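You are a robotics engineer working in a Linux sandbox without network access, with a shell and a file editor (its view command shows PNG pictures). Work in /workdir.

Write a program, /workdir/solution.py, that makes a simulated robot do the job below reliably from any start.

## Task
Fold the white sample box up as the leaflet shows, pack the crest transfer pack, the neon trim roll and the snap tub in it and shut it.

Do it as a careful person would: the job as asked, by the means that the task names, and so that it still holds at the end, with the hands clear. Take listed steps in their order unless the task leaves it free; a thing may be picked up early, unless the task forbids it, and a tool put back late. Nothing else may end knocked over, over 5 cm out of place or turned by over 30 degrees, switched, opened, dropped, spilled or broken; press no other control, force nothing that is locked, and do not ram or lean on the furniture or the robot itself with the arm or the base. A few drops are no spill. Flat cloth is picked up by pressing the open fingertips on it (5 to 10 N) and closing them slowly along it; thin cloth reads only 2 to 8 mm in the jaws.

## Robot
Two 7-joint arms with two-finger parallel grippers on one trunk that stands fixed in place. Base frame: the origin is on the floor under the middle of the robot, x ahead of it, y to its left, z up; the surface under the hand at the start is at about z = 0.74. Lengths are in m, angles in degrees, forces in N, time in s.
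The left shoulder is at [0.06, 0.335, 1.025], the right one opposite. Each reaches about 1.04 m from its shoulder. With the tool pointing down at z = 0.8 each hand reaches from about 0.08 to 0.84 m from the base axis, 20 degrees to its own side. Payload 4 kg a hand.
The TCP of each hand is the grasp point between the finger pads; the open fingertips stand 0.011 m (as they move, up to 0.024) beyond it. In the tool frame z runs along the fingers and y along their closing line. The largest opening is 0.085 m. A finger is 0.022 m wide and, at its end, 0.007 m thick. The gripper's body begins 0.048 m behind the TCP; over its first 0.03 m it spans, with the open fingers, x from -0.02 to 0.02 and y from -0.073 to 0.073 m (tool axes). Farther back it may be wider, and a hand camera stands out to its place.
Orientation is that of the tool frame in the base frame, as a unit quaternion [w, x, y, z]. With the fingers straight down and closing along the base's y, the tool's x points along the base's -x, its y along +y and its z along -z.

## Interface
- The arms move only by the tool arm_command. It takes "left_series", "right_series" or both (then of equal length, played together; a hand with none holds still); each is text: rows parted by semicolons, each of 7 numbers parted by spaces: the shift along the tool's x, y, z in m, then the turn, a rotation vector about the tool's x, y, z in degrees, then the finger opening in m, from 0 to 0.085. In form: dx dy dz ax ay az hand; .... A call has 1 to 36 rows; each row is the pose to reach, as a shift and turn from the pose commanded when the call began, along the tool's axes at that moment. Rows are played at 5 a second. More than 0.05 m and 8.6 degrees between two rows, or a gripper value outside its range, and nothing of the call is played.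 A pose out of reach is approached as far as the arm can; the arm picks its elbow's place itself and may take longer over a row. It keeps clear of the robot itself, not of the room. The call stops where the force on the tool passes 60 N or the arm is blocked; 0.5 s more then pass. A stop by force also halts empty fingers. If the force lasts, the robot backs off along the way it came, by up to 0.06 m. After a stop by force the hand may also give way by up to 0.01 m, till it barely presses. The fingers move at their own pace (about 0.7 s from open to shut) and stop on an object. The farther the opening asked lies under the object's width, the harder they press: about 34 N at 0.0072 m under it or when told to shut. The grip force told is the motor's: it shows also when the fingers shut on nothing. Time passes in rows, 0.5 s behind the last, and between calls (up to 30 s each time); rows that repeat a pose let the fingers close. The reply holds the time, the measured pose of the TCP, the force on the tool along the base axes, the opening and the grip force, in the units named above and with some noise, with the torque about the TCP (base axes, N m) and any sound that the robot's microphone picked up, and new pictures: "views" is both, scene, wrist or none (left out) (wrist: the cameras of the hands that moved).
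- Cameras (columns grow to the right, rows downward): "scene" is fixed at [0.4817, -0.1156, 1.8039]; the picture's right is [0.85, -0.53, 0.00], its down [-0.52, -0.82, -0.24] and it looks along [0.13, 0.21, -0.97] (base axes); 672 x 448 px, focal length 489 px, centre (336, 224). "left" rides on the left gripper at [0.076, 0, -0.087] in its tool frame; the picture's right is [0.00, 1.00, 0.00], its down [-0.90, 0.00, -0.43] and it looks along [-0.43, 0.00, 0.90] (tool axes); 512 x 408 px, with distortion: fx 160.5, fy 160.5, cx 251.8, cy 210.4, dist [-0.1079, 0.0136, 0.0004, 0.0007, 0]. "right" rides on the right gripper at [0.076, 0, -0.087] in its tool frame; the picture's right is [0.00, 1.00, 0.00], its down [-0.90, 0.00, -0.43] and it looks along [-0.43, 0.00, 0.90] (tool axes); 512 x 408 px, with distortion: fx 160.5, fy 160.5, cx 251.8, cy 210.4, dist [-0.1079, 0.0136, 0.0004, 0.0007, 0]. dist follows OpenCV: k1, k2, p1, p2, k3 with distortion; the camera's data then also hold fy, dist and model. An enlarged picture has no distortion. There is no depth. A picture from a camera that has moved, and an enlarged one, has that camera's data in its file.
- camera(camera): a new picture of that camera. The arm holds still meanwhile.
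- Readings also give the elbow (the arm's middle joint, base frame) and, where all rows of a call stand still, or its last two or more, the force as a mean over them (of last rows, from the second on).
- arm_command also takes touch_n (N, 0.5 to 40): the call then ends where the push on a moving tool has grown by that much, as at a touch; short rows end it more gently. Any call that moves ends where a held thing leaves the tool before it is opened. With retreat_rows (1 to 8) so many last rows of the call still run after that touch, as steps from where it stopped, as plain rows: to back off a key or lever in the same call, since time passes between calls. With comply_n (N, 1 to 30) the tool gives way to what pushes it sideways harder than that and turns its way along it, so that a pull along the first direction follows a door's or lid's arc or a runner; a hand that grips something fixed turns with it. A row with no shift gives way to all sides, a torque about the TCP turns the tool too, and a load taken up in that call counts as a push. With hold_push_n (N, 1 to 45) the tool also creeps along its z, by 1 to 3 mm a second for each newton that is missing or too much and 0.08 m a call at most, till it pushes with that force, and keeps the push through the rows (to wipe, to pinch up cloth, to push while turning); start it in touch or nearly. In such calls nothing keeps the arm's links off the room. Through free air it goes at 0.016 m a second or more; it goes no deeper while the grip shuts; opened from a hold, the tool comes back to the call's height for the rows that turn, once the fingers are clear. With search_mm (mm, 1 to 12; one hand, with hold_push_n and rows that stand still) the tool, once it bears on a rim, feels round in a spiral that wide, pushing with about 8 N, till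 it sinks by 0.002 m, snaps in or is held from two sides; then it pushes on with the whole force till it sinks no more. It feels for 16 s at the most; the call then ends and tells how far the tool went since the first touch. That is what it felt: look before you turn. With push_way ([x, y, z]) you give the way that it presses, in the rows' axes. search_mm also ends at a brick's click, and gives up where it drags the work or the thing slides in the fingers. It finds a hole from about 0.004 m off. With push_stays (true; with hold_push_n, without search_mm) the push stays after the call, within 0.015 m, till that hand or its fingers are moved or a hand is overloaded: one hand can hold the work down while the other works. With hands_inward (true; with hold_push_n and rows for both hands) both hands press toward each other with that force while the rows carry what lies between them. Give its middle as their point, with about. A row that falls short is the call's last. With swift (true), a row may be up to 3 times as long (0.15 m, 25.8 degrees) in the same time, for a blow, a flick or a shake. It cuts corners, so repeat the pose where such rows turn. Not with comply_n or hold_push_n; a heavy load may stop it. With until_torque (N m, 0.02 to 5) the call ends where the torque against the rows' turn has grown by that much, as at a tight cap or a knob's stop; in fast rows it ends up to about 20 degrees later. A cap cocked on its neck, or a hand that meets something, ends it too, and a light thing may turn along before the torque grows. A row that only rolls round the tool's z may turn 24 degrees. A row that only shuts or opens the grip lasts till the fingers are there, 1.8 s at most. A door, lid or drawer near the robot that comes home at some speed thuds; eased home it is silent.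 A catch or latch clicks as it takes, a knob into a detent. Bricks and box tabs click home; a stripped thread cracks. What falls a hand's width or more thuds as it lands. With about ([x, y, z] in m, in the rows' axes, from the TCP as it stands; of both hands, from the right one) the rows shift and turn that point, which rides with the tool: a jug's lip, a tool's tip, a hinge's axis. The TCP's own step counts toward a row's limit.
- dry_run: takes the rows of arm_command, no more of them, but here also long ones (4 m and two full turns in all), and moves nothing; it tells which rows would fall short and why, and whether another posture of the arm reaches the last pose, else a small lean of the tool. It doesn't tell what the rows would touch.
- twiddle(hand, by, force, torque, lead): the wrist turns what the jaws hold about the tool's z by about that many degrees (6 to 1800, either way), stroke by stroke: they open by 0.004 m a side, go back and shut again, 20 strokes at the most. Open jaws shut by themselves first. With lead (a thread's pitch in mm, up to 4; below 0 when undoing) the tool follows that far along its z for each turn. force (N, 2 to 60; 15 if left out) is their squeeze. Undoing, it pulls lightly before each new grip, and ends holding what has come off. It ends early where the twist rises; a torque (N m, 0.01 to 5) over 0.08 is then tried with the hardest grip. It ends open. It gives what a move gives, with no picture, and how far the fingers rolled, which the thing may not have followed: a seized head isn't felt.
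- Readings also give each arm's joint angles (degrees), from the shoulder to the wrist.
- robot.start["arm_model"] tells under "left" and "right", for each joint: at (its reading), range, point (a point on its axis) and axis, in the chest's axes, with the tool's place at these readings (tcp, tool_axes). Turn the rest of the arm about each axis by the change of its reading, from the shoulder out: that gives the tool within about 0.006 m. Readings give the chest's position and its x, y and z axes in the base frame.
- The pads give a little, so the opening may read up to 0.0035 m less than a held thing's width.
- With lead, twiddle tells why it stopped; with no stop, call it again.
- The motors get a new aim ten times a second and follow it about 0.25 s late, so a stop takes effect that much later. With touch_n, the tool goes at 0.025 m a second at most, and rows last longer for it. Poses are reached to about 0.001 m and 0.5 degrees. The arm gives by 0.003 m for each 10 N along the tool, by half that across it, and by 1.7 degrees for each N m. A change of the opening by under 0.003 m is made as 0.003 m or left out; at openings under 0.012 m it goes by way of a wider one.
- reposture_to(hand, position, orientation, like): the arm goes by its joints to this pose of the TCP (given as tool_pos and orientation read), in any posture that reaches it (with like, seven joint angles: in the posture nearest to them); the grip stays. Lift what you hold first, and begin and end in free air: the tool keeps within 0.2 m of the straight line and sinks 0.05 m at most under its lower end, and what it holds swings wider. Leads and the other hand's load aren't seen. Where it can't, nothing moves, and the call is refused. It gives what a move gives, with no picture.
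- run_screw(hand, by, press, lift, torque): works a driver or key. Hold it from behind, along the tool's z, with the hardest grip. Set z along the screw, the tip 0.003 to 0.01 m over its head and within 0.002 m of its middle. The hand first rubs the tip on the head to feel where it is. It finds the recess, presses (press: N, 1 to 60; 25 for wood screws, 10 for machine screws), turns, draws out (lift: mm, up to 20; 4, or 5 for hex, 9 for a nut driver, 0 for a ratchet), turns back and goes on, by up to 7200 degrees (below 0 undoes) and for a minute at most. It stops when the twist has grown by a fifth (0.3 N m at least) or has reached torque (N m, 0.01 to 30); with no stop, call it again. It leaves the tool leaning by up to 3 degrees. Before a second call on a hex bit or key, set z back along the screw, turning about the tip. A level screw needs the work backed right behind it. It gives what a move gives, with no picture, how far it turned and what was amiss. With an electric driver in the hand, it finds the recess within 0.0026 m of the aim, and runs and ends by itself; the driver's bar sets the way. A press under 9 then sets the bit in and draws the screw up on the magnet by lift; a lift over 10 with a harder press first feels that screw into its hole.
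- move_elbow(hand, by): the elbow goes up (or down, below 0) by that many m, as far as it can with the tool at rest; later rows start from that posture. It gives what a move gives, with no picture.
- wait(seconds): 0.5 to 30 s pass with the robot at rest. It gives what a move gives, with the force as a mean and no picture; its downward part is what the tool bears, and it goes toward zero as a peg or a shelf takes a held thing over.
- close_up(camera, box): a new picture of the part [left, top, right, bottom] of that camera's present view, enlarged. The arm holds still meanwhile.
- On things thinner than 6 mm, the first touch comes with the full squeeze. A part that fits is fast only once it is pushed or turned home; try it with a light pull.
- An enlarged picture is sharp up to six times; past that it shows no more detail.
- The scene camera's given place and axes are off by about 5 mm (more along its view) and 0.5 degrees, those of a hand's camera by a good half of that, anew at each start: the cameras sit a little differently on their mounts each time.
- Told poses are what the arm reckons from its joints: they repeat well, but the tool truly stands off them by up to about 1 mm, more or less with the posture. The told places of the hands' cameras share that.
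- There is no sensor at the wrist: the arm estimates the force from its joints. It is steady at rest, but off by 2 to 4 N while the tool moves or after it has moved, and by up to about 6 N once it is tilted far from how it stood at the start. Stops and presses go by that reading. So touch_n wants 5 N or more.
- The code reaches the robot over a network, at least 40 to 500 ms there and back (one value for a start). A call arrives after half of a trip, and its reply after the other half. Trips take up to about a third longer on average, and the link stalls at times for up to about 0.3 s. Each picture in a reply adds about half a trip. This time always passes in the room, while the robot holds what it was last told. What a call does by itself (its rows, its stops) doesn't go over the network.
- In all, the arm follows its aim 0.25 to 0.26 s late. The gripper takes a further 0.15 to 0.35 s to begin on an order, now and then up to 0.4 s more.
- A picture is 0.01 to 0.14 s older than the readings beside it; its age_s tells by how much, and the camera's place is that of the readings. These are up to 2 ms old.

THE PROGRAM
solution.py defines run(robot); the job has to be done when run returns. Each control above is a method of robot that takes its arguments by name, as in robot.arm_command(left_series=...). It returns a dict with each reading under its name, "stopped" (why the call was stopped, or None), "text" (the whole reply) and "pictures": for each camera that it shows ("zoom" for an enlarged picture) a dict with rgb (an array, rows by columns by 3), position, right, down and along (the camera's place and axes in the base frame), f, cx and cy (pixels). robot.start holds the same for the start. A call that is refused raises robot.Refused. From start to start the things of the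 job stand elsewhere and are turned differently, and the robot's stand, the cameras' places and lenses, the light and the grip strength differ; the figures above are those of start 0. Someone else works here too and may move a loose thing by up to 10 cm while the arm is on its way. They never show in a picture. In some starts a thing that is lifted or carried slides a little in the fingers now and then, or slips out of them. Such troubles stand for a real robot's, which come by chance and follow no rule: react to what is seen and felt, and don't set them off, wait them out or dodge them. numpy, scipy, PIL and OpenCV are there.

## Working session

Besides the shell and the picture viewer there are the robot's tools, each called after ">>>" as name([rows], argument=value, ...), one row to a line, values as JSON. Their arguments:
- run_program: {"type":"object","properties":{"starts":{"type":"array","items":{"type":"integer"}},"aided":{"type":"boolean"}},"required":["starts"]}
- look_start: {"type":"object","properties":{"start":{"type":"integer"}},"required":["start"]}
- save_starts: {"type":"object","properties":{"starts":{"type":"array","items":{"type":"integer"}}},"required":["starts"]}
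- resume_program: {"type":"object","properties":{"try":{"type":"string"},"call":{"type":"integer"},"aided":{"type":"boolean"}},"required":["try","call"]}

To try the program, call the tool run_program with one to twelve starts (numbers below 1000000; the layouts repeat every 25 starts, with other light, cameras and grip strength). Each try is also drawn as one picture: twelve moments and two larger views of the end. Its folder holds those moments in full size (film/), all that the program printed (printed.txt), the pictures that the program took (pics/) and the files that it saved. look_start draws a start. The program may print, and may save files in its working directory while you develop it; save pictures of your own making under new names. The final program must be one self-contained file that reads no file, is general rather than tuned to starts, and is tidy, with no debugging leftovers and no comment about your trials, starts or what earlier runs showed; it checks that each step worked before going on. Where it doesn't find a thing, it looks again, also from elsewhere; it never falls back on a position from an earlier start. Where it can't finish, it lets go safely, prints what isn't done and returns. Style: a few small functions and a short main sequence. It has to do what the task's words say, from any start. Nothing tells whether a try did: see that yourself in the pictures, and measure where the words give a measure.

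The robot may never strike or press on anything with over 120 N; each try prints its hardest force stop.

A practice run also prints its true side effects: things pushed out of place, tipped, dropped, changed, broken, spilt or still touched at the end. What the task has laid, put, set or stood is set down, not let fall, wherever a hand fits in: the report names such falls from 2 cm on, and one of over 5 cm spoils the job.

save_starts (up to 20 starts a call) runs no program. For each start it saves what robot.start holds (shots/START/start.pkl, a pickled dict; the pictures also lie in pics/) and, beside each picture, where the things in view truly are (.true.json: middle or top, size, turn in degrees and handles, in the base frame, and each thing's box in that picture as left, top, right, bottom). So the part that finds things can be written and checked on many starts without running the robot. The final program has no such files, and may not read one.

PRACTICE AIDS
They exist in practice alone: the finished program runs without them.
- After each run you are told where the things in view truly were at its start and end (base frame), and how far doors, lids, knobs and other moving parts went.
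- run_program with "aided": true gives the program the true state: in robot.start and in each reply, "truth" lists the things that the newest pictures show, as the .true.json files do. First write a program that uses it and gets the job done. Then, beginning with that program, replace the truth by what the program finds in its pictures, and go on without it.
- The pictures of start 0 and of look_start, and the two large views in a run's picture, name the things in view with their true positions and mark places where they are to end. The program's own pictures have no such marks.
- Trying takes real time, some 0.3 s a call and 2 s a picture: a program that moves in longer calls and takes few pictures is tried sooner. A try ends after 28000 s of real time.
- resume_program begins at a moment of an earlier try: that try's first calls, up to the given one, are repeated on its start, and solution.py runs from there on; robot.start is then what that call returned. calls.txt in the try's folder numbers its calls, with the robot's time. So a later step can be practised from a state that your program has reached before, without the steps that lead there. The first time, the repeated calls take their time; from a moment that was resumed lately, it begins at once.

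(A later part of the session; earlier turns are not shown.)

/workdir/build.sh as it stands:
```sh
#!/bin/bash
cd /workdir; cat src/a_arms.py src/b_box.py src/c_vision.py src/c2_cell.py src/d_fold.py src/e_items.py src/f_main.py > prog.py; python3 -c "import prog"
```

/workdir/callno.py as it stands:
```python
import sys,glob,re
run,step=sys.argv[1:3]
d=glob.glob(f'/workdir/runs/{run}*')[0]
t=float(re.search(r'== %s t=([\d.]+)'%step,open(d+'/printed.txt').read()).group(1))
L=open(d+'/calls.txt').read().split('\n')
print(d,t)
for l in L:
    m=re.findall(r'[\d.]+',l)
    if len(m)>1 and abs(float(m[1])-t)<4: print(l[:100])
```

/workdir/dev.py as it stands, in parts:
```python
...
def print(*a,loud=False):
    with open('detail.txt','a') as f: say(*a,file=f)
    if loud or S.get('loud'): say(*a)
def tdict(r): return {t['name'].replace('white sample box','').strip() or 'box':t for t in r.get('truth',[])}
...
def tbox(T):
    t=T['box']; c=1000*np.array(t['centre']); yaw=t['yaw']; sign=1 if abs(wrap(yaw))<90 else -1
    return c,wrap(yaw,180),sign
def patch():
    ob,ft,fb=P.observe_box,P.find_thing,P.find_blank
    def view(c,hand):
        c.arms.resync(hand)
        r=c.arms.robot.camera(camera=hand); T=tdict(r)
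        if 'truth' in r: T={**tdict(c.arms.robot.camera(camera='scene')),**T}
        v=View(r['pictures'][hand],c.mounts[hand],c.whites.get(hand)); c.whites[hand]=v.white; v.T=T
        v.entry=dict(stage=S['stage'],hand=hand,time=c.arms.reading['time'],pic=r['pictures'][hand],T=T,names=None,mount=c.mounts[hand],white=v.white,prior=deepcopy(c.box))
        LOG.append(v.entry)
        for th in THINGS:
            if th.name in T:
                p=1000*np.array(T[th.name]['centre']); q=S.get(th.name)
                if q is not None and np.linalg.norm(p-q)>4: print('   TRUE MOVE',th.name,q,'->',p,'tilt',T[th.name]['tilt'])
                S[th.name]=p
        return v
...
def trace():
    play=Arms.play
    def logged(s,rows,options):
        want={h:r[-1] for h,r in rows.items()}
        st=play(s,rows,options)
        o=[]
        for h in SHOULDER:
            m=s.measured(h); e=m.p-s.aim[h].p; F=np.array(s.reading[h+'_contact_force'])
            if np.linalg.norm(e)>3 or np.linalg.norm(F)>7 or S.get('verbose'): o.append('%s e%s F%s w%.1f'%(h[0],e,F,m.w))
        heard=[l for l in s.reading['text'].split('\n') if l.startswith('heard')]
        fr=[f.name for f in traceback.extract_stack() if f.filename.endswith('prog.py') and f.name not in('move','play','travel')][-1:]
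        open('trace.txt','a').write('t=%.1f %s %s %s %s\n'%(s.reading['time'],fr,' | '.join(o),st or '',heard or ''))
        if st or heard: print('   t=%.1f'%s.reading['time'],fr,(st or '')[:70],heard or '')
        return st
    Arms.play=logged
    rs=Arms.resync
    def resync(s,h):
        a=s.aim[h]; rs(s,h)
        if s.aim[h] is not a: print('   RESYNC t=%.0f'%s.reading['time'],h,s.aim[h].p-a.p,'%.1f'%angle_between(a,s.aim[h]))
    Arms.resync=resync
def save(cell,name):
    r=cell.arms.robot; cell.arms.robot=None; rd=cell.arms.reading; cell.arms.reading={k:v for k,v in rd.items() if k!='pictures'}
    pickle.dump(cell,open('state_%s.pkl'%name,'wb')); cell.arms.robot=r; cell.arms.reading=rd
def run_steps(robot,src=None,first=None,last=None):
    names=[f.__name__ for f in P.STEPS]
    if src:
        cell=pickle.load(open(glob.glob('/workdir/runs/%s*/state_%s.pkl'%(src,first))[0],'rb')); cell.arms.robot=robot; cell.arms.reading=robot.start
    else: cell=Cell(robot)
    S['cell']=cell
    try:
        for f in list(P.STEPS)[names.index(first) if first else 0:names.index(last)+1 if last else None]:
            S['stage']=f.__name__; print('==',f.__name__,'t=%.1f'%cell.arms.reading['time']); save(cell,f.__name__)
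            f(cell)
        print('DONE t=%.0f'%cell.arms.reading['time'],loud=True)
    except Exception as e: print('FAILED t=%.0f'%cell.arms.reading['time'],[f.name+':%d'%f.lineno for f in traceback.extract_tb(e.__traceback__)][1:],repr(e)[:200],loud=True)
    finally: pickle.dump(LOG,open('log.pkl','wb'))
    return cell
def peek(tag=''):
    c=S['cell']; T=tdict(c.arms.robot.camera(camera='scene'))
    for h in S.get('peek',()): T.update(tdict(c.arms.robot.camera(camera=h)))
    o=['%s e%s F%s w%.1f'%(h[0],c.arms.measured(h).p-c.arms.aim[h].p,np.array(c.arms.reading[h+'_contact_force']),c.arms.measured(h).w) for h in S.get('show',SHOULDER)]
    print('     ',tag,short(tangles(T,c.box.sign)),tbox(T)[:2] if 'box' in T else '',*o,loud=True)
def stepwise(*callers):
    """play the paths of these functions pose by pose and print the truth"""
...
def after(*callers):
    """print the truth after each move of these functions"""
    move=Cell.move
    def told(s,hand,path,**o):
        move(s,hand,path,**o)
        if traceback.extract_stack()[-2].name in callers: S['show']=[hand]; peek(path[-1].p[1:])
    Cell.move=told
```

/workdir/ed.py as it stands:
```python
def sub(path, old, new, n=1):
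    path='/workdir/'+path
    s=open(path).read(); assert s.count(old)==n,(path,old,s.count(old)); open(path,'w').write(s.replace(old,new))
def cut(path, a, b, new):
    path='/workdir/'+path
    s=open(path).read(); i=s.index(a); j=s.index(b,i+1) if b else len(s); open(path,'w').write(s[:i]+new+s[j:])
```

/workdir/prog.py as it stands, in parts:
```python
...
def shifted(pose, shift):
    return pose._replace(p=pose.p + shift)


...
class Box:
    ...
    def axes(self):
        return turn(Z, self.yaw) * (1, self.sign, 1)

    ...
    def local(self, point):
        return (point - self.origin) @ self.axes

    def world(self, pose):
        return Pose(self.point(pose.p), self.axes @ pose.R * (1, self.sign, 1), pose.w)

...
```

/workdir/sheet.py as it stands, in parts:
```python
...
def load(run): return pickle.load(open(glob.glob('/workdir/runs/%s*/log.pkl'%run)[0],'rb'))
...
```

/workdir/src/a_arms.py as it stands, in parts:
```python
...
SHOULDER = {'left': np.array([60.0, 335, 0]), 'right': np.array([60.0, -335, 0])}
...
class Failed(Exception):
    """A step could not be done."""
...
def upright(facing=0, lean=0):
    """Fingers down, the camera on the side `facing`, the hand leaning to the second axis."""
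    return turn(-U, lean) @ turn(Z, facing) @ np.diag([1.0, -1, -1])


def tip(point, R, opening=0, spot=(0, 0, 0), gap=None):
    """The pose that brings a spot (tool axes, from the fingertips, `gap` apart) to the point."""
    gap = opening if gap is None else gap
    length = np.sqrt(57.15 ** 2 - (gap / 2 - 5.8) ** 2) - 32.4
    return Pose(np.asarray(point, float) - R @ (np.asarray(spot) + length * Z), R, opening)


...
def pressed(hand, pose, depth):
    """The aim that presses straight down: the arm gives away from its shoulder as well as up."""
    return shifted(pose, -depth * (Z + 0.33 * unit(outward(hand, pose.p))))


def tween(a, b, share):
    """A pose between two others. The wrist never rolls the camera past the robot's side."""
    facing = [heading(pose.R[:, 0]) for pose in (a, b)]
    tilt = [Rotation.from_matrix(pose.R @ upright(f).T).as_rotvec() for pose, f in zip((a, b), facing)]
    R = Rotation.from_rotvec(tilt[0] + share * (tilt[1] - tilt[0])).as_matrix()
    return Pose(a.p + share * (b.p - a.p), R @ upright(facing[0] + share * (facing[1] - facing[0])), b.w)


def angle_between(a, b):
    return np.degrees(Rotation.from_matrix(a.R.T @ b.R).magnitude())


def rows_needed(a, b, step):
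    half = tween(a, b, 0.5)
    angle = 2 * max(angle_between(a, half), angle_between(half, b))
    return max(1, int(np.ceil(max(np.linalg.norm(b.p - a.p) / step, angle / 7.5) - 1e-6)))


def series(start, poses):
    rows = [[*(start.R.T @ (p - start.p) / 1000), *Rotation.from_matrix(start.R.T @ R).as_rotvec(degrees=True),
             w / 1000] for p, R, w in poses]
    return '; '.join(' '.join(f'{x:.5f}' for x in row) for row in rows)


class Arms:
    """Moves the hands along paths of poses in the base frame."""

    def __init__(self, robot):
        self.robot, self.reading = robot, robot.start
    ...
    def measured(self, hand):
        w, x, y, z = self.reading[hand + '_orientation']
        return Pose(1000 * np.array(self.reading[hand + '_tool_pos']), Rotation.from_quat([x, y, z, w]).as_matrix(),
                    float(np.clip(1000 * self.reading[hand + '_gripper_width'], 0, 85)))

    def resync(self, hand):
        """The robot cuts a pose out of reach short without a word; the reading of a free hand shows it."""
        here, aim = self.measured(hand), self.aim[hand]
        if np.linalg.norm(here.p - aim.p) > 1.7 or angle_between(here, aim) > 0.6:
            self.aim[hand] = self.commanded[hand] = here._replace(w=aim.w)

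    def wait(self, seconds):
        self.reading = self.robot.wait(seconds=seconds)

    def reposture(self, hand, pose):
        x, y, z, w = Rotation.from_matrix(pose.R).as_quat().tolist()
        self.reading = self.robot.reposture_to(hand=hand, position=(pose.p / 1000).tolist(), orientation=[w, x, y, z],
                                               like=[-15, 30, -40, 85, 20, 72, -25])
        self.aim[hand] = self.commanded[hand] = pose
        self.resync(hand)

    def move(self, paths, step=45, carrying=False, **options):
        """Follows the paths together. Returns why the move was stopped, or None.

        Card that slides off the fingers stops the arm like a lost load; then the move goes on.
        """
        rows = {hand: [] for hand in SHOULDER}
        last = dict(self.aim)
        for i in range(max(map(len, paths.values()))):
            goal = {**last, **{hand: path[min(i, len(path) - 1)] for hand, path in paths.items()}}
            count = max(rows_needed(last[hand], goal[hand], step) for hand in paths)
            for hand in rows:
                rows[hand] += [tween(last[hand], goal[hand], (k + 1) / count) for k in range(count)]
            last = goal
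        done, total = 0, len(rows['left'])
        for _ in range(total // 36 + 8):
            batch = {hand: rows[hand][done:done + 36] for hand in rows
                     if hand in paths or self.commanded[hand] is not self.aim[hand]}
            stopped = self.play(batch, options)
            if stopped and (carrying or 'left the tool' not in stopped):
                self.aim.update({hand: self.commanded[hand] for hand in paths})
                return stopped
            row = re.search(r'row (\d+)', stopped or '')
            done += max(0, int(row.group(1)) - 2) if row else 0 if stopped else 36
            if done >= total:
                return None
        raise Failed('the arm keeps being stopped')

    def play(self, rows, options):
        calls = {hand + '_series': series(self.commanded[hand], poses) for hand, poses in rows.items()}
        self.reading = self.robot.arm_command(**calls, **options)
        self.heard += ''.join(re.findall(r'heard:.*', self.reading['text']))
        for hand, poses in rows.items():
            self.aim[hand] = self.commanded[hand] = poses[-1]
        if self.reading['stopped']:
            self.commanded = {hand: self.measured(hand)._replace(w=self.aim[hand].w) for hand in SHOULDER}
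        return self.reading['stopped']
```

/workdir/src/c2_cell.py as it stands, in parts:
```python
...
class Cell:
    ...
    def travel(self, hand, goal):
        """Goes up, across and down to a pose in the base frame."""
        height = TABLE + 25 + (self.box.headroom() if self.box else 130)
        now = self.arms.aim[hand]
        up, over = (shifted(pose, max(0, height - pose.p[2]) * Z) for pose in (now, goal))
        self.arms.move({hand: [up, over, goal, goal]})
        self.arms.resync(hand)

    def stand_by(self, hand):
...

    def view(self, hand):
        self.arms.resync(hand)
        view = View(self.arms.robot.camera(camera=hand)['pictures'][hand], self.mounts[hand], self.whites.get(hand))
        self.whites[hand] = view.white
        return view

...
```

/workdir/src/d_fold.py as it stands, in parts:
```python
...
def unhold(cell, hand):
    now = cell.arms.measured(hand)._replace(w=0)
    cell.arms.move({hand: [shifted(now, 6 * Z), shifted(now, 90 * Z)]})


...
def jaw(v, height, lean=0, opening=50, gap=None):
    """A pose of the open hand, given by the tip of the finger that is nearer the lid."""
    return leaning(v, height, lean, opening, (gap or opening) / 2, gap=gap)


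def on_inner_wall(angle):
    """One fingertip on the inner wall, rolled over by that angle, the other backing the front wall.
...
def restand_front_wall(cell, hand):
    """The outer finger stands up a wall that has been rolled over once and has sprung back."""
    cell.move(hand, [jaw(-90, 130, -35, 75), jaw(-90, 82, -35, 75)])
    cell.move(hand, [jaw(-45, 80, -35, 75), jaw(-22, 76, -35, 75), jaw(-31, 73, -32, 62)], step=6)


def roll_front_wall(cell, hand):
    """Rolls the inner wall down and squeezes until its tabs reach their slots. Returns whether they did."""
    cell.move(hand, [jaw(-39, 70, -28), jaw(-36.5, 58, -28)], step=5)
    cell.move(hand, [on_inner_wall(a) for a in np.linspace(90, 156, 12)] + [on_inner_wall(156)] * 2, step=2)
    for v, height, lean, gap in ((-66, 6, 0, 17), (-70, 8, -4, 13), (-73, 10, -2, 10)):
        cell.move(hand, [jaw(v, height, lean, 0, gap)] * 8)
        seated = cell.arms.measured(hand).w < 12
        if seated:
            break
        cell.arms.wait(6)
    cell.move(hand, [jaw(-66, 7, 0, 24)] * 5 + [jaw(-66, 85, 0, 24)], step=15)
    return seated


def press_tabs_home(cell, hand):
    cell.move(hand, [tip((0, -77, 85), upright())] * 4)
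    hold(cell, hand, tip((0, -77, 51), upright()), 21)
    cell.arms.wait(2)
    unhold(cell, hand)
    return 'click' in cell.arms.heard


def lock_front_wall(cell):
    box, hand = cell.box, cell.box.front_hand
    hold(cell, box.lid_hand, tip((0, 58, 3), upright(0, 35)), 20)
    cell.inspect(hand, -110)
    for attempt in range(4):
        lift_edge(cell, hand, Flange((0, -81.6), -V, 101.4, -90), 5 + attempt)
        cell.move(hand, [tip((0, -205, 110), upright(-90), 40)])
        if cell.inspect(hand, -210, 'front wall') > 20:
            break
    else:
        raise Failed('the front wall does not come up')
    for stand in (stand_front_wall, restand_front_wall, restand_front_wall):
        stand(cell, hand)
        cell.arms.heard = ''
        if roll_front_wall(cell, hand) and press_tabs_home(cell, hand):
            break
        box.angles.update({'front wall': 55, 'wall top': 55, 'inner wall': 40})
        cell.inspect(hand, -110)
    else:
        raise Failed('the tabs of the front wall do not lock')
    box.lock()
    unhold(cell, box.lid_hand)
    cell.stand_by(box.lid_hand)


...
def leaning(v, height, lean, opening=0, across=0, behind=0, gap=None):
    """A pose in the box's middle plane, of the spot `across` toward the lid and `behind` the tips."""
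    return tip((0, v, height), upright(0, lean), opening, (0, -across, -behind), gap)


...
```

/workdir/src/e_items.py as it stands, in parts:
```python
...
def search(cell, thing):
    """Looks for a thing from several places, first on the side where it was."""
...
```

```bash
cd /workdir && python3 - <<'E'
from ed import *
cut('src/a_arms.py','    def resync(self, hand):','    def wait','')
sub('src/a_arms.py','''        self.aim[hand] = self.commanded[hand] = pose
        self.resync(hand)
''','''        self.aim[hand] = self.commanded[hand] = pose
''')
sub('src/c2_cell.py','''        self.arms.resync(hand)
''','',2)
cut('src/a_arms.py','    def move(self, paths',None,'''    def move(self, paths, step=45, carrying=False, **options):
        """Follows the paths together. Returns why the move was stopped, or None.

        Card that slides off the fingers stops the arm like a lost load; then the move goes on,
        as it does after a pose that was out of reach.
        """
        goals = [{**self.aim, **{hand: path[min(i, len(path) - 1)] for hand, path in paths.items()}}
                 for i in range(max(map(len, paths.values())))]
        rows = subdivided(self.aim, goals, step)
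        for _ in range(len(rows) + 8):
            hands = [hand for hand in SHOULDER if hand in paths or self.commanded[hand] is not self.aim[hand]]
            done, stopped = self.play(hands, rows[:36], options)
            if stopped and (carrying or 'left the tool' not in stopped):
                self.aim.update({hand: self.commanded[hand] for hand in paths})
                return stopped
            rows = subdivided(self.commanded, rows[done:], 48)
            if not rows:
                return None
        raise Failed('the arm keeps being stopped')

    def play(self, hands, rows, options):
        """Makes one call. Returns how many rows are done with, and why it was stopped."""
        calls = {hand + '_series': series(self.commanded[hand], [row[hand] for row in rows]) for hand in hands}
        self.reading = self.robot.arm_command(**calls, **options)
        text, stopped = self.reading['text'], self.reading['stopped']
        self.heard += ''.join(re.findall(r'heard:.*', text))
        short = dict(re.findall(r'(\\w+) hand out of reach.*?row (\\d+)', text))
        done = min(map(int, short.values()), default=len(rows))
        for hand in hands:
            pose = rows[done - 1][hand]
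            self.aim[hand] = self.commanded[hand] = self.measured(hand)._replace(w=pose.w) if hand in short else pose
        if stopped:
            row = re.search(r'row (\\d+)', stopped)
            done = max(0, int(row.group(1)) - 2) if row else 0
            self.commanded = {hand: self.measured(hand)._replace(w=rows[done][hand].w) for hand in SHOULDER}
        return done, stopped
''')
cut('src/a_arms.py','def rows_needed','def series','''def rows_needed(a, b, step):
    half = tween(a, b, 0.5)
    angle = 2 * max(angle_between(a, half), angle_between(half, b))
    return max(1, int(np.ceil(max(np.linalg.norm(b.p - a.p) / step, angle / 7.5) - 1e-6)))


def subdivided(start, goals, step):
    """Rows of poses for both hands that lead through the goals in short enough steps."""
    rows = []
    for a, b in zip([start, *goals], goals):
        count = max(rows_needed(a[hand], b[hand], step) for hand in SHOULDER)
        rows += [{hand: tween(a[hand], b[hand], (k + 1) / count) for hand in SHOULDER} for k in range(count)]
    return rows


''')
sub('dev.py','''        c.arms.resync(hand)
''','')
cut('dev.py','    rs=Arms.resync','def save','')
sub('dev.py','''    def logged(s,rows,options):
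        want={h:r[-1] for h,r in rows.items()}
        st=play(s,rows,options)
''','''    def logged(s,hands,rows,options):
        done,st=play(s,hands,rows,options)
''')
sub('dev.py',"if l.startswith('heard')]","if l.startswith('heard') or 'out of reach' in l]")
sub('dev.py',"        return st\n","        return done,st\n")
E
./build.sh; python3 callno.py 047_start10 lock_front_wall; awk '$2>340 && $2<350' runs/047_start10/calls.txt; cat > solution.py <<'E'
import sys; sys.path.insert(0,'/workdir')
from dev import *
def run(robot):
    patch(); trace(); S['peek']=['left']; stepwise('roll_front_wall')
    mv=P.restand_front_wall
    def stop(*a): raise Failed('enough')
    P.restand_front_wall=stop
    run_steps(robot,'047_start10','lock_front_wall','lock_front_wall')
E
```

```text
137 342.9 s arm_command
138 343.1 s camera
139 343.4 s camera
140 346.1 s arm_command
141 348.4 s arm_commandTraceback (most recent call last):
  File "/workdir/callno.py", line 4, in <module>
    t=float(re.search(r'== %s t=([\d.]+)'%step,open(d+'/printed.txt').read()).group(1))
            ^^^^^^^^^^^^^^^^^^^^^^^^^^^^^^^^^^^^^^^^^^^^^^^^^^^^^^^^^^^^^^^^^^^^^^^
AttributeError: 'NoneType' object has no attribute 'group'
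```

```bash
cd /workdir && sed -i "s/printed.txt/detail.txt/" callno.py && python3 callno.py 047_start10 lock_front_wall
```

```text
/workdir/runs/047_start10 313.8
125 311.5 s arm_command
126 313.8 s arm_command
127 316.1 s arm_command
128 317.2 s arm_command
```

>>> resume_program(try="runs/047_start10", call=126, aided=true)

```text
start 10: the program ran to its end; ended at 403 s after 78 calls; force stops 0; side effects: none; picture: runs/049_start10/film.png
truly, at the start (base frame, m): white sample box middle [0.619, 0.033, 0.741], turned 32.0 degrees; crest transfer pack middle [0.704, 0.32, 0.751], turned -79.0 degrees; white sample box inside top [0.618, 0.034, 0.743], turned 32.0 degrees; neon trim roll middle [0.689, -0.322, 0.752], turned 8.0 degrees; snap tub middle [0.715, -0.228, 0.755], turned 155.0 degrees; white sample box back wall middle [0.563, 0.122, 0.741], turned to -0.0 degrees (shut 90.0, open 0.0); white sample box lid middle [0.509, 0.208, 0.741], turned to -0.0 degrees (shut 90.0, open 0.0); white sample box left back ear middle [0.469, 0.063, 0.741], turned to 0.0 degrees (shut 90.0, open 0.0); white sample box left lid wing middle [0.422, 0.157, 0.741], turned to 0.0 degrees (shut 90.0, open 0.0); white sample box right back ear middle [0.656, 0.181, 0.741], turned to 0.0 degrees (shut 90.0, open 0.0); white sample box left front ear middle [0.582, -0.117, 0.741], turned to -0.0 degrees (shut 90.0, open 0.0); white sample box right lid wing middle [0.593, 0.264, 0.741], turned to 0.0 degrees (shut 90.0, open 0.0); white sample box left side middle [0.525, -0.026, 0.741], turned to 0.0 degrees (shut 90.0, open 0.0); white sample box lid flap middle [0.458, 0.289, 0.741], turned to 0.0 degrees (shut 90.0, open 0.0); white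 sample box right side middle [0.713, 0.092, 0.741], turned to -0.0 degrees (shut 90.0, open 0.0); white sample box wall top middle [0.69, -0.08, 0.741], turned to -0.0 degrees (shut 90.0, open 0.0)
truly, at the end (base frame, m): white sample box middle [0.557, -0.043, 0.741], turned 0.0 degrees; crest transfer pack middle [0.704, 0.32, 0.751], turned -79.0 degrees; white sample box inside top [0.557, -0.041, 0.743], turned 0.0 degrees; neon trim roll middle [0.689, -0.322, 0.752], turned 8.0 degrees; snap tub middle [0.715, -0.228, 0.755], turned 155.0 degrees; white sample box wall top middle [0.557, -0.121, 0.789], turned to 91.7 degrees (shut 90.0, open 0.0); white sample box inner wall middle [0.557, -0.117, 0.766], turned to 87.4 degrees (shut 90.0, open 0.0); white sample box front wall middle [0.557, -0.125, 0.766], turned to 89.4 degrees (shut 90.0, open 0.0); white sample box right front ear middle [0.615, -0.121, 0.766], turned to 89.6 degrees (shut 90.0, open 0.0); white sample box right side middle [0.644, -0.043, 0.766], turned to 89.5 degrees (shut 90.0, open 0.0); white sample box left side middle [0.471, -0.043, 0.766], turned to 89.5 degrees (shut 90.0, open 0.0); white sample box lid flap middle [0.558, 0.26, 0.742], turned to 0.0 degrees (shut 90.0, open 0.0); white sample box right back ear middle [0.617, 0.036, 0.766], turned to 88.6 degrees (shut 90.0, open 0.0); white sample box left back ear middle [0.498, 0.036, 0.766], turned to 88.8 degrees (shut 90.0, open 0.0); white sample box lid middle [0.558, 0.164, 0.741], turned to -0.0 degrees (shut 90.0, open 0.0); white sample box back wall middle [0.557, 0.063, 0.741], turned to 0.0 degrees (shut 90.0, open 0.0)
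truly, parts that move: white sample box back wall turns from 90 (shut) to 0 (open) degrees: -0 at the start, -0 to -0 on the way, 0 at the end; white sample box lid turns from 90 (shut) to 0 (open) degrees: -0 at the start, -0.1 to -0 on the way, -0 at the end; white sample box left back ear turns from 90 (shut) to 0 (open) degrees: 0 at the start, -34 to 150.6 on the way, 88.8 at the end; white sample box left lid wing turns from 90 (shut) to 0 (open) degrees: 0 at the start, 0 to 0 on the way, 0 at the end; white sample box right back ear turns from 90 (shut) to 0 (open) degrees: 0 at the start, -24.7 to 150.6 on the way, 88.6 at the end; white sample box left front ear turns from 90 (shut) to 0 (open) degrees: -0 at the start, -34 to 158.1 on the way, 89.6 at the end; white sample box right lid wing turns from 90 (shut) to 0 (open) degrees: 0 at the start, 0 to 0 on the way, 0 at the end; white sample box left side turns from 90 (shut) to 0 (open) degrees: 0 at the start, -0.3 to 148.1 on the way, 89.5 at the end
F[ 1.2 -4.4  1.1] w51.2
      [-69.2  55.9] fw=91 wt=70 iw=20 fs=86 ffe=98 fbe=89 ns=86 nfe=98 nbe=89 (array([558., -43., 741.]), 0.0) r e[-0.   1.3  1.6] F[ 1.8 -2.2  2.6] w54.8
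      [-69.1  52.3] fw=91 wt=74 iw=20 fs=87 ffe=98 fbe=89 ns=87 nfe=98 nbe=89 (array([558., -43., 741.]), 0.0) r e[-0.1  1.1  2.2] F[ 1.3 -1.3  3.6] w54.8
      [-69.2  48.9] fw=90 wt=79 iw=20 fs=88 ffe=97 fbe=89 ns=88 nfe=97 nbe=89 (array([558., -43., 741.]), 0.0) r e[-0.1  1.   2.3] F[ 0.6 -1.9  3.3] w52.8
      [-69.5  45.7] fw=90 wt=90 iw=18 fs=89 ffe=93 fbe=89 ns=90 nfe=94 nbe=89 (array([558., -43., 741.]), 0.0) r e[-0.1  0.3 -0. ] F[-0.2 -0.8  1.1] w51.2
      [-70.1  42.9] fw=90 wt=94 iw=18 fs=90 ffe=93 fbe=89 ns=90 nfe=93 nbe=89 (array([558., -43., 741.]), 0.0) r e[ 0.3 -0.2  0.3] F[ 0.2 -0.7  0.5] w51.2
      [-70.9  40.3] fw=89 wt=97 iw=21 fs=90 ffe=91 fbe=89 ns=90 nfe=92 nbe=89 (array([558., -43., 741.]), 0.0) r e[ 0.1 -0.2  0.5] F[ 1.8 -0.5  1.6] w47.6
      [-71.6  38.5] fw=89 wt=98 iw=25 fs=90 ffe=91 fbe=89 ns=90 nfe=91 nbe=89 (array([558., -43., 741.]), 0.0) r e[0.2 0.3 0.9] F[ 0.6 -0.1  1.7] w45.6
      [-72.5  37. ] fw=89 wt=98 iw=31 fs=90 ffe=90 fbe=89 ns=90 nfe=90 nbe=89 (array([558., -43., 741.]), 0.0) r e[0.1 0.7 1. ] F[ 0.9 -1.1  2.8] w42.0
      [-71.9  35.8] fw=89 wt=98 iw=38 fs=90 ffe=90 fbe=89 ns=90 nfe=90 nbe=89 (array([558., -43., 741.]), 0.0) r e[0.3 0.1 0.6] F[ 1.1 -0.8  3. ] w38.8
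      [-71.6  34.4] fw=89 wt=98 iw=44 fs=90 ffe=90 fbe=89 ns=90 nfe=90 nbe=89 (array([558., -43., 741.]), 0.0) r e[0.6 0.3 0.8] F[-0.9 -0.7  3. ] w35.2
      [-71.  33.] fw=89 wt=98 iw=51 fs=90 ffe=90 fbe=89 ns=90 nfe=90 nbe=89 (array([558., -43., 741.]), 0.0) r e[-0.3  0.4 -0.2] F[2.1 0.2 0.3] w32.4
      [-68.9  31.3] fw=89 wt=98 iw=57 fs=90 ffe=90 fbe=89 ns=90 nfe=90 nbe=89 (array([558., -43., 741.]), 0.0) r e[ 0.4 -0.1  1. ] F[-0.8 -0.2  3.3] w28.8
      [-68.9  31.3] fw=89 wt=98 iw=57 fs=90 ffe=90 fbe=89 ns=90 nfe=90 nbe=89 (array([558., -43., 741.]), 0.0) r e[ 0.5 -0.2  0.9] F[-0.7 -0.1  3.2] w28.8
      [-74.5  30.7] fw=90 wt=73 iw=107 fs=88 ffe=90 fbe=89 ns=88 nfe=90 nbe=89 (array([558., -43., 741.]), 0.0) r e[ 0.2 -3.9  1.7] F[-2.1 -3.7  5. ] w9.2
      [-78.   31.4] fw=90 wt=78 iw=101 fs=89 ffe=90 fbe=89 ns=89 nfe=90 nbe=89 (array([558., -43., 741.]), 0.0) r e[-0.1 -0.4 -0.4] F[-0.2 -0.7 -0.5] w24.4
      [-78.  109.4] fw=90 wt=79 iw=100 fs=89 ffe=90 fbe=89 ns=89 nfe=90 nbe=89 (array([558., -43., 741.]), 0.0) r e[-0.2 -0.5 -0. ] F[ 1.8 -0.5 -1.3] w24.4
DONE t=403
```

```bash
cd /workdir && cat > solution.py <<'E'
import sys; sys.path.insert(0,'/workdir')
from dev import *
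def run(robot):
    patch(); trace(); S['peek']=['left']; after('roll_front_wall'); S['verbose']=1
    def stop(*a): raise Failed('enough')
    P.restand_front_wall=stop
    run_steps(robot,'047_start10','lock_front_wall','lock_front_wall')
E
grep -h "roll_front\|press_tabs\|'hold'.*heard" runs/047_start{1,2,3,8,15}/trace.txt | sed 's/l e\[[^|]*w0.0//' | cut -c1-150
```

```text
t=327.8 ['roll_front_wall']  | r e[ 0.4 -1.7  2.1] F[-1.  -6.1  5.5] w50.4  
t=333.4 ['roll_front_wall']  stopped in row 24 (right hand): the held thing left the tool; the commanded pose is now the measured one 
t=334.3 ['roll_front_wall']   
t=336.5 ['roll_front_wall']  | r e[ 1.  -4.6  3.1] F[-2.7 -6.   8.7] w9.2  
t=339.3 ['roll_front_wall']   
t=340.6 ['press_tabs_home']   
t=343.2 ['hold']  | r e[ 7.   2.7 19.9] F[-0.4 -0.1 31.5] w0.0  ['heard: click, click']
t=290.8 ['roll_front_wall']   
t=296.4 ['roll_front_wall']  | r e[-0.   0.3  2. ] F[-2.  -1.3  6.6] w27.7  
t=299.2 ['roll_front_wall']  | r e[ 0.2 -3.3  3.1] F[-1.3 -3.9  9.9] w9.2  
t=302.2 ['roll_front_wall']   
t=303.7 ['press_tabs_home']   
t=306.7 ['hold']  | r e[ 6.3  3.5 19.6] F[-0.2 -0.8 31.2] w0.0  ['heard: click, click']
t=324.0 ['roll_front_wall']   
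t=329.5 ['roll_front_wall']   
t=331.8 ['roll_front_wall']   
t=340.7 ['roll_front_wall']   
t=343.6 ['roll_front_wall']   
t=345.1 ['press_tabs_home']   
t=347.8 ['hold']  | r e[ 6.2  3.5 19.9] F[ 1.6  1.3 30.3] w0.0  ['heard: click, click']
t=323.8 ['roll_front_wall']  | r e[ 0.  -3.6  1.6] F[-1.  -4.8  1.7] w43.2  
t=329.8 ['roll_front_wall']   
t=331.9 ['roll_front_wall']   
t=340.7 ['roll_front_wall']   
t=349.4 ['roll_front_wall']  | r e[-0.2  0.2 -0.9] F[ 0.3  1.2 -8.5] w9.6  
t=353.0 ['roll_front_wall']   
t=354.3 ['press_tabs_home']   
t=356.9 ['hold']  | r e[ 6.   4.1 19.7] F[ 0.   1.8 29.3] w0.0  ['heard: click, click']
t=349.2 ['roll_front_wall']   
t=354.8 ['roll_front_wall']   
t=357.2 ['roll_front_wall']  | r e[ 0.1 -3.6  2.8] F[-2.4 -2.4  7.1] w9.1  
t=360.3 ['roll_front_wall']   
t=361.9 ['press_tabs_home']   
t=364.8 ['hold']  | r e[ 6.   3.2 20. ] F[ 0.2  3.8 30. ] w0.0  ['heard: click, click']
```

>>> resume_program(try="runs/047_start10", call=126, aided=true)

```text
start 10: the program ran to its end; ended at 380 s after 35 calls; force stops 0; side effects: none; picture: runs/050_start10/film.png
truly, at the start (base frame, m): white sample box middle [0.619, 0.033, 0.741], turned 32.0 degrees; crest transfer pack middle [0.704, 0.32, 0.751], turned -79.0 degrees; white sample box inside top [0.618, 0.034, 0.743], turned 32.0 degrees; neon trim roll middle [0.689, -0.322, 0.752], turned 8.0 degrees; snap tub middle [0.715, -0.228, 0.755], turned 155.0 degrees; white sample box back wall middle [0.563, 0.122, 0.741], turned to -0.0 degrees (shut 90.0, open 0.0); white sample box lid middle [0.509, 0.208, 0.741], turned to -0.0 degrees (shut 90.0, open 0.0); white sample box left back ear middle [0.469, 0.063, 0.741], turned to 0.0 degrees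 (shut 90.0, open 0.0); white sample box left lid wing middle [0.422, 0.157, 0.741], turned to 0.0 degrees (shut 90.0, open 0.0); white sample box right back ear middle [0.656, 0.181, 0.741], turned to 0.0 degrees (shut 90.0, open 0.0); white sample box left front ear middle [0.582, -0.117, 0.741], turned to -0.0 degrees (shut 90.0, open 0.0); white sample box right lid wing middle [0.593, 0.264, 0.741], turned to 0.0 degrees (shut 90.0, open 0.0); white sample box left side middle [0.525, -0.026, 0.741], turned to 0.0 degrees (shut 90.0, open 0.0); white sample box lid flap middle [0.458, 0.289, 0.741], turned to 0.0 degrees (shut 90.0, open 0.0); white sample box right side middle [0.713, 0.092, 0.741], turned to -0.0 degrees (shut 90.0, open 0.0); white sample box wall top middle [0.69, -0.08, 0.741], turned to -0.0 degrees (shut 90.0, open 0.0)
truly, at the end (base frame, m): white sample box middle [0.557, -0.043, 0.742], turned 0.0 degrees; crest transfer pack middle [0.704, 0.32, 0.751], turned -79.0 degrees; white sample box inside top [0.557, -0.041, 0.743], turned 0.0 degrees; neon trim roll middle [0.689, -0.322, 0.752], turned 8.0 degrees; snap tub middle [0.715, -0.228, 0.755], turned 155.0 degrees; white sample box wall top middle [0.557, -0.121, 0.79], turned to 89.9 degrees (shut 90.0, open 0.0); white sample box inner wall middle [0.557, -0.117, 0.766], turned to 89.3 degrees (shut 90.0, open 0.0); white sample box front wall middle [0.557, -0.124, 0.766], turned to 89.4 degrees (shut 90.0, open 0.0); white sample box right front ear middle [0.615, -0.121, 0.766], turned to 89.6 degrees (shut 90.0, open 0.0); white sample box right side middle [0.644, -0.043, 0.766], turned to 89.3 degrees (shut 90.0, open 0.0); white sample box left side middle [0.47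, -0.043, 0.766], turned to 89.3 degrees (shut 90.0, open 0.0); white sample box lid flap middle [0.557, 0.26, 0.742], turned to 0.0 degrees (shut 90.0, open 0.0); white sample box right back ear middle [0.617, 0.036, 0.766], turned to 88.6 degrees (shut 90.0, open 0.0); white sample box left back ear middle [0.498, 0.036, 0.766], turned to 88.8 degrees (shut 90.0, open 0.0); white sample box lid middle [0.557, 0.164, 0.741], turned to 0.0 degrees (shut 90.0, open 0.0); white sample box back wall middle [0.557, 0.063, 0.742], turned to -0.0 degrees (shut 90.0, open 0.0)
truly, parts that move: white sample box back wall turns from 90 (shut) to 0 (open) degrees: -0 at the start, -0 to -0 on the way, -0 at the end; white sample box lid turns from 90 (shut) to 0 (open) degrees: -0 at the start, -0 to -0 on the way, 0 at the end; white sample box left back ear turns from 90 (shut) to 0 (open) degrees: 0 at the start, 0 to 88.8 on the way, 88.8 at the end; white sample box left lid wing turns from 90 (shut) to 0 (open) degrees: 0 at the start, 0 to 0 on the way, 0 at the end; white sample box right back ear turns from 90 (shut) to 0 (open) degrees: 0 at the start, 0 to 88.7 on the way, 88.6 at the end; white sample box left front ear turns from 90 (shut) to 0 (open) degrees: -0 at the start, -0 to 99.2 on the way, 89.6 at the end; white sample box right lid wing turns from 90 (shut) to 0 (open) degrees: 0 at the start, 0 to 0 on the way, 0 at the end; white sample box left side turns from 90 (shut) to 0 (open) degrees: 0 at the start, 0 to 89.3 on the way, 89.3 at the end
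      [-68.6  65.2] fw=91 wt=62 iw=17 fs=85 ffe=98 fbe=89 ns=85 nfe=98 nbe=89 (array([558., -43., 741.]), 0.0) r e[ 0.4 -1.2  1.9] F[ 1.  -7.6  2.5] w51.6
      [-68.9  31.3] fw=89 wt=89 iw=64 fs=89 ffe=90 fbe=89 ns=89 nfe=90 nbe=89 (array([558., -43., 741.]), 0.0) r e[-0.3  0.5  1.5] F[ 1.4 -1.9  2.8] w29.6
      [-74.5  30.7] fw=90 wt=70 iw=110 fs=88 ffe=90 fbe=89 ns=88 nfe=90 nbe=89 (array([558., -43., 741.]), 0.0) r e[ 0.2 -4.   2.3] F[-1.2 -6.7  3.9] w9.2
      [-78.  109.4] fw=90 wt=72 iw=107 fs=88 ffe=90 fbe=89 ns=88 nfe=90 nbe=89 (array([558., -43., 741.]), 0.0) r e[-0.4  0.   0.2] F[ 1.4 -0.8 -1.7] w24.4
DONE t=380
```

```bash
cd /workdir && python3 - <<'E'
from ed import *
sub('src/a_arms.py','''    def wait(self, seconds):''','''    def resync(self, hand):
        """After a stop the commanded pose is only roughly known; the reading of a free hand tells it."""
        here, aim = self.measured(hand), self.aim[hand]
        if np.linalg.norm(here.p - aim.p) > 1.7 or angle_between(here, aim) > 0.6:
            self.aim[hand] = self.commanded[hand] = here._replace(w=aim.w)

    def wait(self, seconds):''')
sub('src/c2_cell.py','''        self.arms.move({hand: [up, over, goal, goal]})
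''','''        self.arms.move({hand: [up, over, goal, goal]})
        self.arms.resync(hand)
''')
sub('src/c2_cell.py','''    def view(self, hand):
''','''    def view(self, hand):
        self.arms.resync(hand)
''')
sub('dev.py','''    def view(c,hand):
''','''    def view(c,hand):
        c.arms.resync(hand)
''')
sub('dev.py','''    Arms.play=logged
''','''    Arms.play=logged
    rs=Arms.resync
    def resync(s,h):
        a=s.aim[h]; rs(s,h)
        if s.aim[h] is not a: print('   RESYNC t=%.0f'%s.reading['time'],h,s.aim[h].p-a.p,'%.1f'%angle_between(a,s.aim[h]))
    Arms.resync=resync
''')
E
./build.sh; awk '$2>372 && $2<382' runs/047_start10/calls.txt; awk '$2>404 && $2<413' runs/047_start10/calls.txt
cat > exp_wall.py <<'E'
import dev
from dev import *
def setup(robot,run,shift=(0,0)):
    """state in the middle of lock_front_wall, front hand in free air, holder pressing"""
    patch(); trace(); S['stage']='x'; S['loud']=1; S['peek']=['left']
    c=pickle.load(open('/workdir/runs/%s/state_lock_front_wall.pkl'%run,'rb')); c.arms=Arms(robot); S['cell']=c; b=c.box
    h=b.lid_hand; c.arms.aim[h]=c.arms.commanded[h]=pressed(h,b.world(tip((0,58,3),upright(0,35))),20)
    h=b.front_hand; c.arms.aim[h]=c.arms.commanded[h]=c.arms.aim[h]._replace(w=0)
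    p,yaw,_=tbox(tdict(robot.camera(camera='scene'))); b.origin=np.array([p[0]+shift[0],p[1]+shift[1],740.]); b.yaw=yaw
    S['show']=[h]; return c
def roll(cell,hand,z0=6,depth=22):
    cell.move(hand, [jaw(-39, 70, -28), jaw(-36.5, 58, -28)], step=5)
    cell.move(hand, [on_inner_wall(a) for a in np.linspace(90, 156, 12)] + [on_inner_wall(156)] * 2, step=2); peek('rolled')
    for v, height, lean, gap in ((-66, z0, 0, 17), (-70, 8, -4, 13), (-73, 10, -2, 10)):
        cell.move(hand, [jaw(v, height, lean, 0, gap)] * 8); peek('squeezed')
        seated = cell.arms.measured(hand).w < 12
        if seated: break
        cell.arms.wait(6)
    pose=cell.box.world(jaw(-72.5,3,0,0,10))
    for d in (0,8,15,depth,30):
        cell.arms.move({hand:[pressed(hand,pose,d)]*2},step=5); peek('down %d'%d)
    cell.move(hand,[jaw(-72.5,4,0,0,10)])
    cell.move(hand, [jaw(-66, 7, 0, 24)] * 5 + [jaw(-66, 85, 0, 24)], step=15); peek('open')
E
cat > solution.py <<'E'
import sys; sys.path.insert(0,'/workdir')
from exp_wall import *
def run(robot):
    c=setup(robot,'047_start10',(0,2)); h=c.box.front_hand
    restand_front_wall(c,h); roll(c,h); print(press_tabs_home(c,h)); peek('end')
E
```

```text
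151 374.0 s wait
152 375.3 s arm_command
153 377.0 s arm_command
154 377.2 s camera
155 377.4 s camera
156 380.6 s arm_command
166 405.2 s wait
167 406.5 s arm_command
168 408.2 s arm_command
169 408.4 s camera
170 408.7 s camera
171 411.8 s arm_command
```

>>> resume_program(try="runs/047_start10", call=170, aided=true)

```text
start 10: the program ran to its end; ended at 448 s after 36 calls; force stops 0; side effects: sample box is still touched; picture: runs/051_start10/film.png
truly, at the start (base frame, m): white sample box middle [0.619, 0.033, 0.741], turned 32.0 degrees; crest transfer pack middle [0.704, 0.32, 0.751], turned -79.0 degrees; white sample box inside top [0.618, 0.034, 0.743], turned 32.0 degrees; neon trim roll middle [0.689, -0.322, 0.752], turned 8.0 degrees; snap tub middle [0.715, -0.228, 0.755], turned 155.0 degrees; white sample box back wall middle [0.563, 0.122, 0.741], turned to -0.0 degrees (shut 90.0, open 0.0); white sample box lid middle [0.509, 0.208, 0.741], turned to -0.0 degrees (shut 90.0, open 0.0); white sample box left back ear middle [0.469, 0.063, 0.741], turned to 0.0 degrees (shut 90.0, open 0.0); white sample box left lid wing middle [0.422, 0.157, 0.741], turned to 0.0 degrees (shut 90.0, open 0.0); white sample box right back ear middle [0.656, 0.181, 0.741], turned to 0.0 degrees (shut 90.0, open 0.0); white sample box left front ear middle [0.582, -0.117, 0.741], turned to -0.0 degrees (shut 90.0, open 0.0); white sample box right lid wing middle [0.593, 0.264, 0.741], turned to 0.0 degrees (shut 90.0, open 0.0); white sample box left side middle [0.525, -0.026, 0.741], turned to 0.0 degrees (shut 90.0, open 0.0); white sample box lid flap middle [0.458, 0.289, 0.741], turned to 0.0 degrees (shut 90.0, open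 0.0); white sample box right side middle [0.713, 0.092, 0.741], turned to -0.0 degrees (shut 90.0, open 0.0); white sample box wall top middle [0.69, -0.08, 0.741], turned to -0.0 degrees (shut 90.0, open 0.0)
truly, at the end (base frame, m): white sample box middle [0.558, -0.041, 0.741], turned 0.0 degrees; crest transfer pack middle [0.704, 0.32, 0.751], turned -79.0 degrees; white sample box inside top [0.558, -0.039, 0.743], turned 0.0 degrees; neon trim roll middle [0.689, -0.322, 0.752], turned 8.0 degrees; snap tub middle [0.715, -0.228, 0.755], turned 155.0 degrees; white sample box back wall middle [0.558, 0.065, 0.742], turned to 0.1 degrees (shut 90.0, open 0.0); white sample box right back ear middle [0.62, 0.038, 0.767], turned to 88.6 degrees (shut 90.0, open 0.0); white sample box left back ear middle [0.498, 0.038, 0.767], turned to 88.7 degrees (shut 90.0, open 0.0); white sample box inner wall middle [0.558, -0.131, 0.795], turned to 70.1 degrees (shut 90.0, open 0.0); white sample box right side middle [0.646, -0.041, 0.766], turned to 85.8 degrees (shut 90.0, open 0.0); white sample box left side middle [0.471, -0.041, 0.766], turned to 87.7 degrees (shut 90.0, open 0.0); white sample box wall top middle [0.558, -0.152, 0.783], turned to 36.7 degrees (shut 90.0, open 0.0); white sample box lid middle [0.559, 0.166, 0.742], turned to -0.1 degrees (shut 90.0, open 0.0); white sample box front wall middle [0.558, -0.137, 0.76], turned to 51.3 degrees (shut 90.0, open 0.0); white sample box right front ear middle [0.617, -0.119, 0.768], turned to 89.7 degrees (shut 90.0, open 0.0); white sample box left front ear middle [0.5, -0.118, 0.767], turned to 90.9 degrees (shut 90.0, open 0.0)
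truly, parts that move: white sample box back wall turns from 90 (shut) to 0 (open) degrees: -0 at the start, -0 to 0.1 on the way, 0.1 at the end; white sample box lid turns from 90 (shut) to 0 (open) degrees: -0 at the start, -0.1 to -0 on the way, -0.1 at the end; white sample box left back ear turns from 90 (shut) to 0 (open) degrees: 0 at the start, 0 to 88.8 on the way, 88.7 at the end; white sample box left lid wing turns from 90 (shut) to 0 (open) degrees: 0 at the start, 0 to 0 on the way, 0 at the end; white sample box right back ear turns from 90 (shut) to 0 (open) degrees: 0 at the start, 0 to 88.7 on the way, 88.6 at the end; white sample box left front ear turns from 90 (shut) to 0 (open) degrees: -0 at the start, -0 to 103.2 on the way, 90.9 at the end; white sample box right lid wing turns from 90 (shut) to 0 (open) degrees: 0 at the start, 0 to 0 on the way, 0 at the end; white sample box left side turns from 90 (shut) to 0 (open) degrees: 0 at the start, 0 to 90.4 on the way, 87.7 at the end
      rolled fw=89 wt=46 iw=105 fs=87 ffe=90 fbe=89 ns=88 nfe=90 nbe=89 (array([558., -41., 741.]), 0.0) r e[ 1.1 -0.2  1.4] F[ 1.7 -5.3 -0.4] w30.0
      squeezed fw=90 wt=59 iw=120 fs=88 ffe=90 fbe=89 ns=88 nfe=90 nbe=89 (array([558., -41., 741.]), 0.0) r e[ 0.3 -4.6 -0.7] F[ 0.3 -6.7  1.1] w9.2
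      down 0 fw=90 wt=60 iw=120 fs=88 ffe=90 fbe=89 ns=88 nfe=90 nbe=89 (array([558., -41., 741.]), 0.0) r e[ 0.3 -1.7  2.3] F[-0.5 -3.2  5.5] w9.2
      down 8 fw=90 wt=60 iw=119 fs=88 ffe=90 fbe=89 ns=88 nfe=90 nbe=89 (array([558., -41., 741.]), 0.0) r e[ 2.5 -0.7 10.2] F[-0.9 -3.6 17.7] w9.2
      down 15 fw=90 wt=62 iw=118 fs=88 ffe=90 fbe=89 ns=88 nfe=90 nbe=89 (array([558., -41., 741.]), 0.0) r e[ 4.5  0.3 16.9] F[-1.8 -5.  26.8] w9.2
      down 22 fw=90 wt=62 iw=117 fs=88 ffe=90 fbe=89 ns=88 nfe=90 nbe=89 (array([558., -41., 741.]), 0.0) r e[ 6.7  1.1 21.8] F[-0.9 -4.7 35.3] w9.2
      down 30 fw=90 wt=63 iw=117 fs=88 ffe=90 fbe=89 ns=88 nfe=90 nbe=89 (array([558., -41., 741.]), 0.0) r e[ 9.1  2.2 29.6] F[-2.3 -4.7 46.9] w9.2
      open fw=52 wt=37 iw=70 fs=86 ffe=89 fbe=89 ns=88 nfe=89 nbe=89 (array([558., -41., 741.]), 0.0) r e[0.8 0.  0.7] F[ 0.7 -1.5 -0.9] w24.0
False
      end fw=51 wt=37 iw=70 fs=86 ffe=90 fbe=89 ns=88 nfe=91 nbe=89 (array([558., -41., 741.]), 0.0) r e[0.2 0.  0.1] F[ 0.  -0.3 -1.1] w0.0
```

```bash
cd /workdir && python3 - <<'E'
from ed import *
cut('exp_wall.py',"    pose=cell.box.world(jaw(-72.5",None,'''    back=cell.box.lid_hand; S['show']=list(SHOULDER)
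    cell.move(hand,[jaw(-72.5,6,0,0,10)])
    unhold(cell,back); peek('unheld')
    v=cell.box.local(cell.arms.measured(hand).p)[1]; print('wall at',v)
    pose=shifted(leaning(v+1.5,54,50,across=6.5),-52*U)
    cell.move(back,[shifted(pose,(0,60,60)),shifted(pose,(0,0,10)),pose]); peek('on top')
    for d in (10,18,25):
        cell.arms.move({back:[pressed(back,cell.box.world(pose),d)]*2},step=5); peek('down %d'%d)
    cell.move(hand, [jaw(-66, 7, 0, 24)] * 5 + [jaw(-66, 85, 0, 24)], step=15); peek('open')
    now=cell.arms.measured(back)._replace(w=0)
    cell.arms.move({back:[shifted(now,6*Z),shifted(now,cell.box.axes@(0,80,70))]}); peek('free'); print(cell.arms.heard)
''')
E
cat > solution.py <<'E'
import sys; sys.path.insert(0,'/workdir')
from exp_wall import *
def run(robot):
    c=setup(robot,'047_start10',(0,2)); h=c.box.front_hand
    restand_front_wall(c,h); roll(c,h)
E
```

```text
(no output)
```

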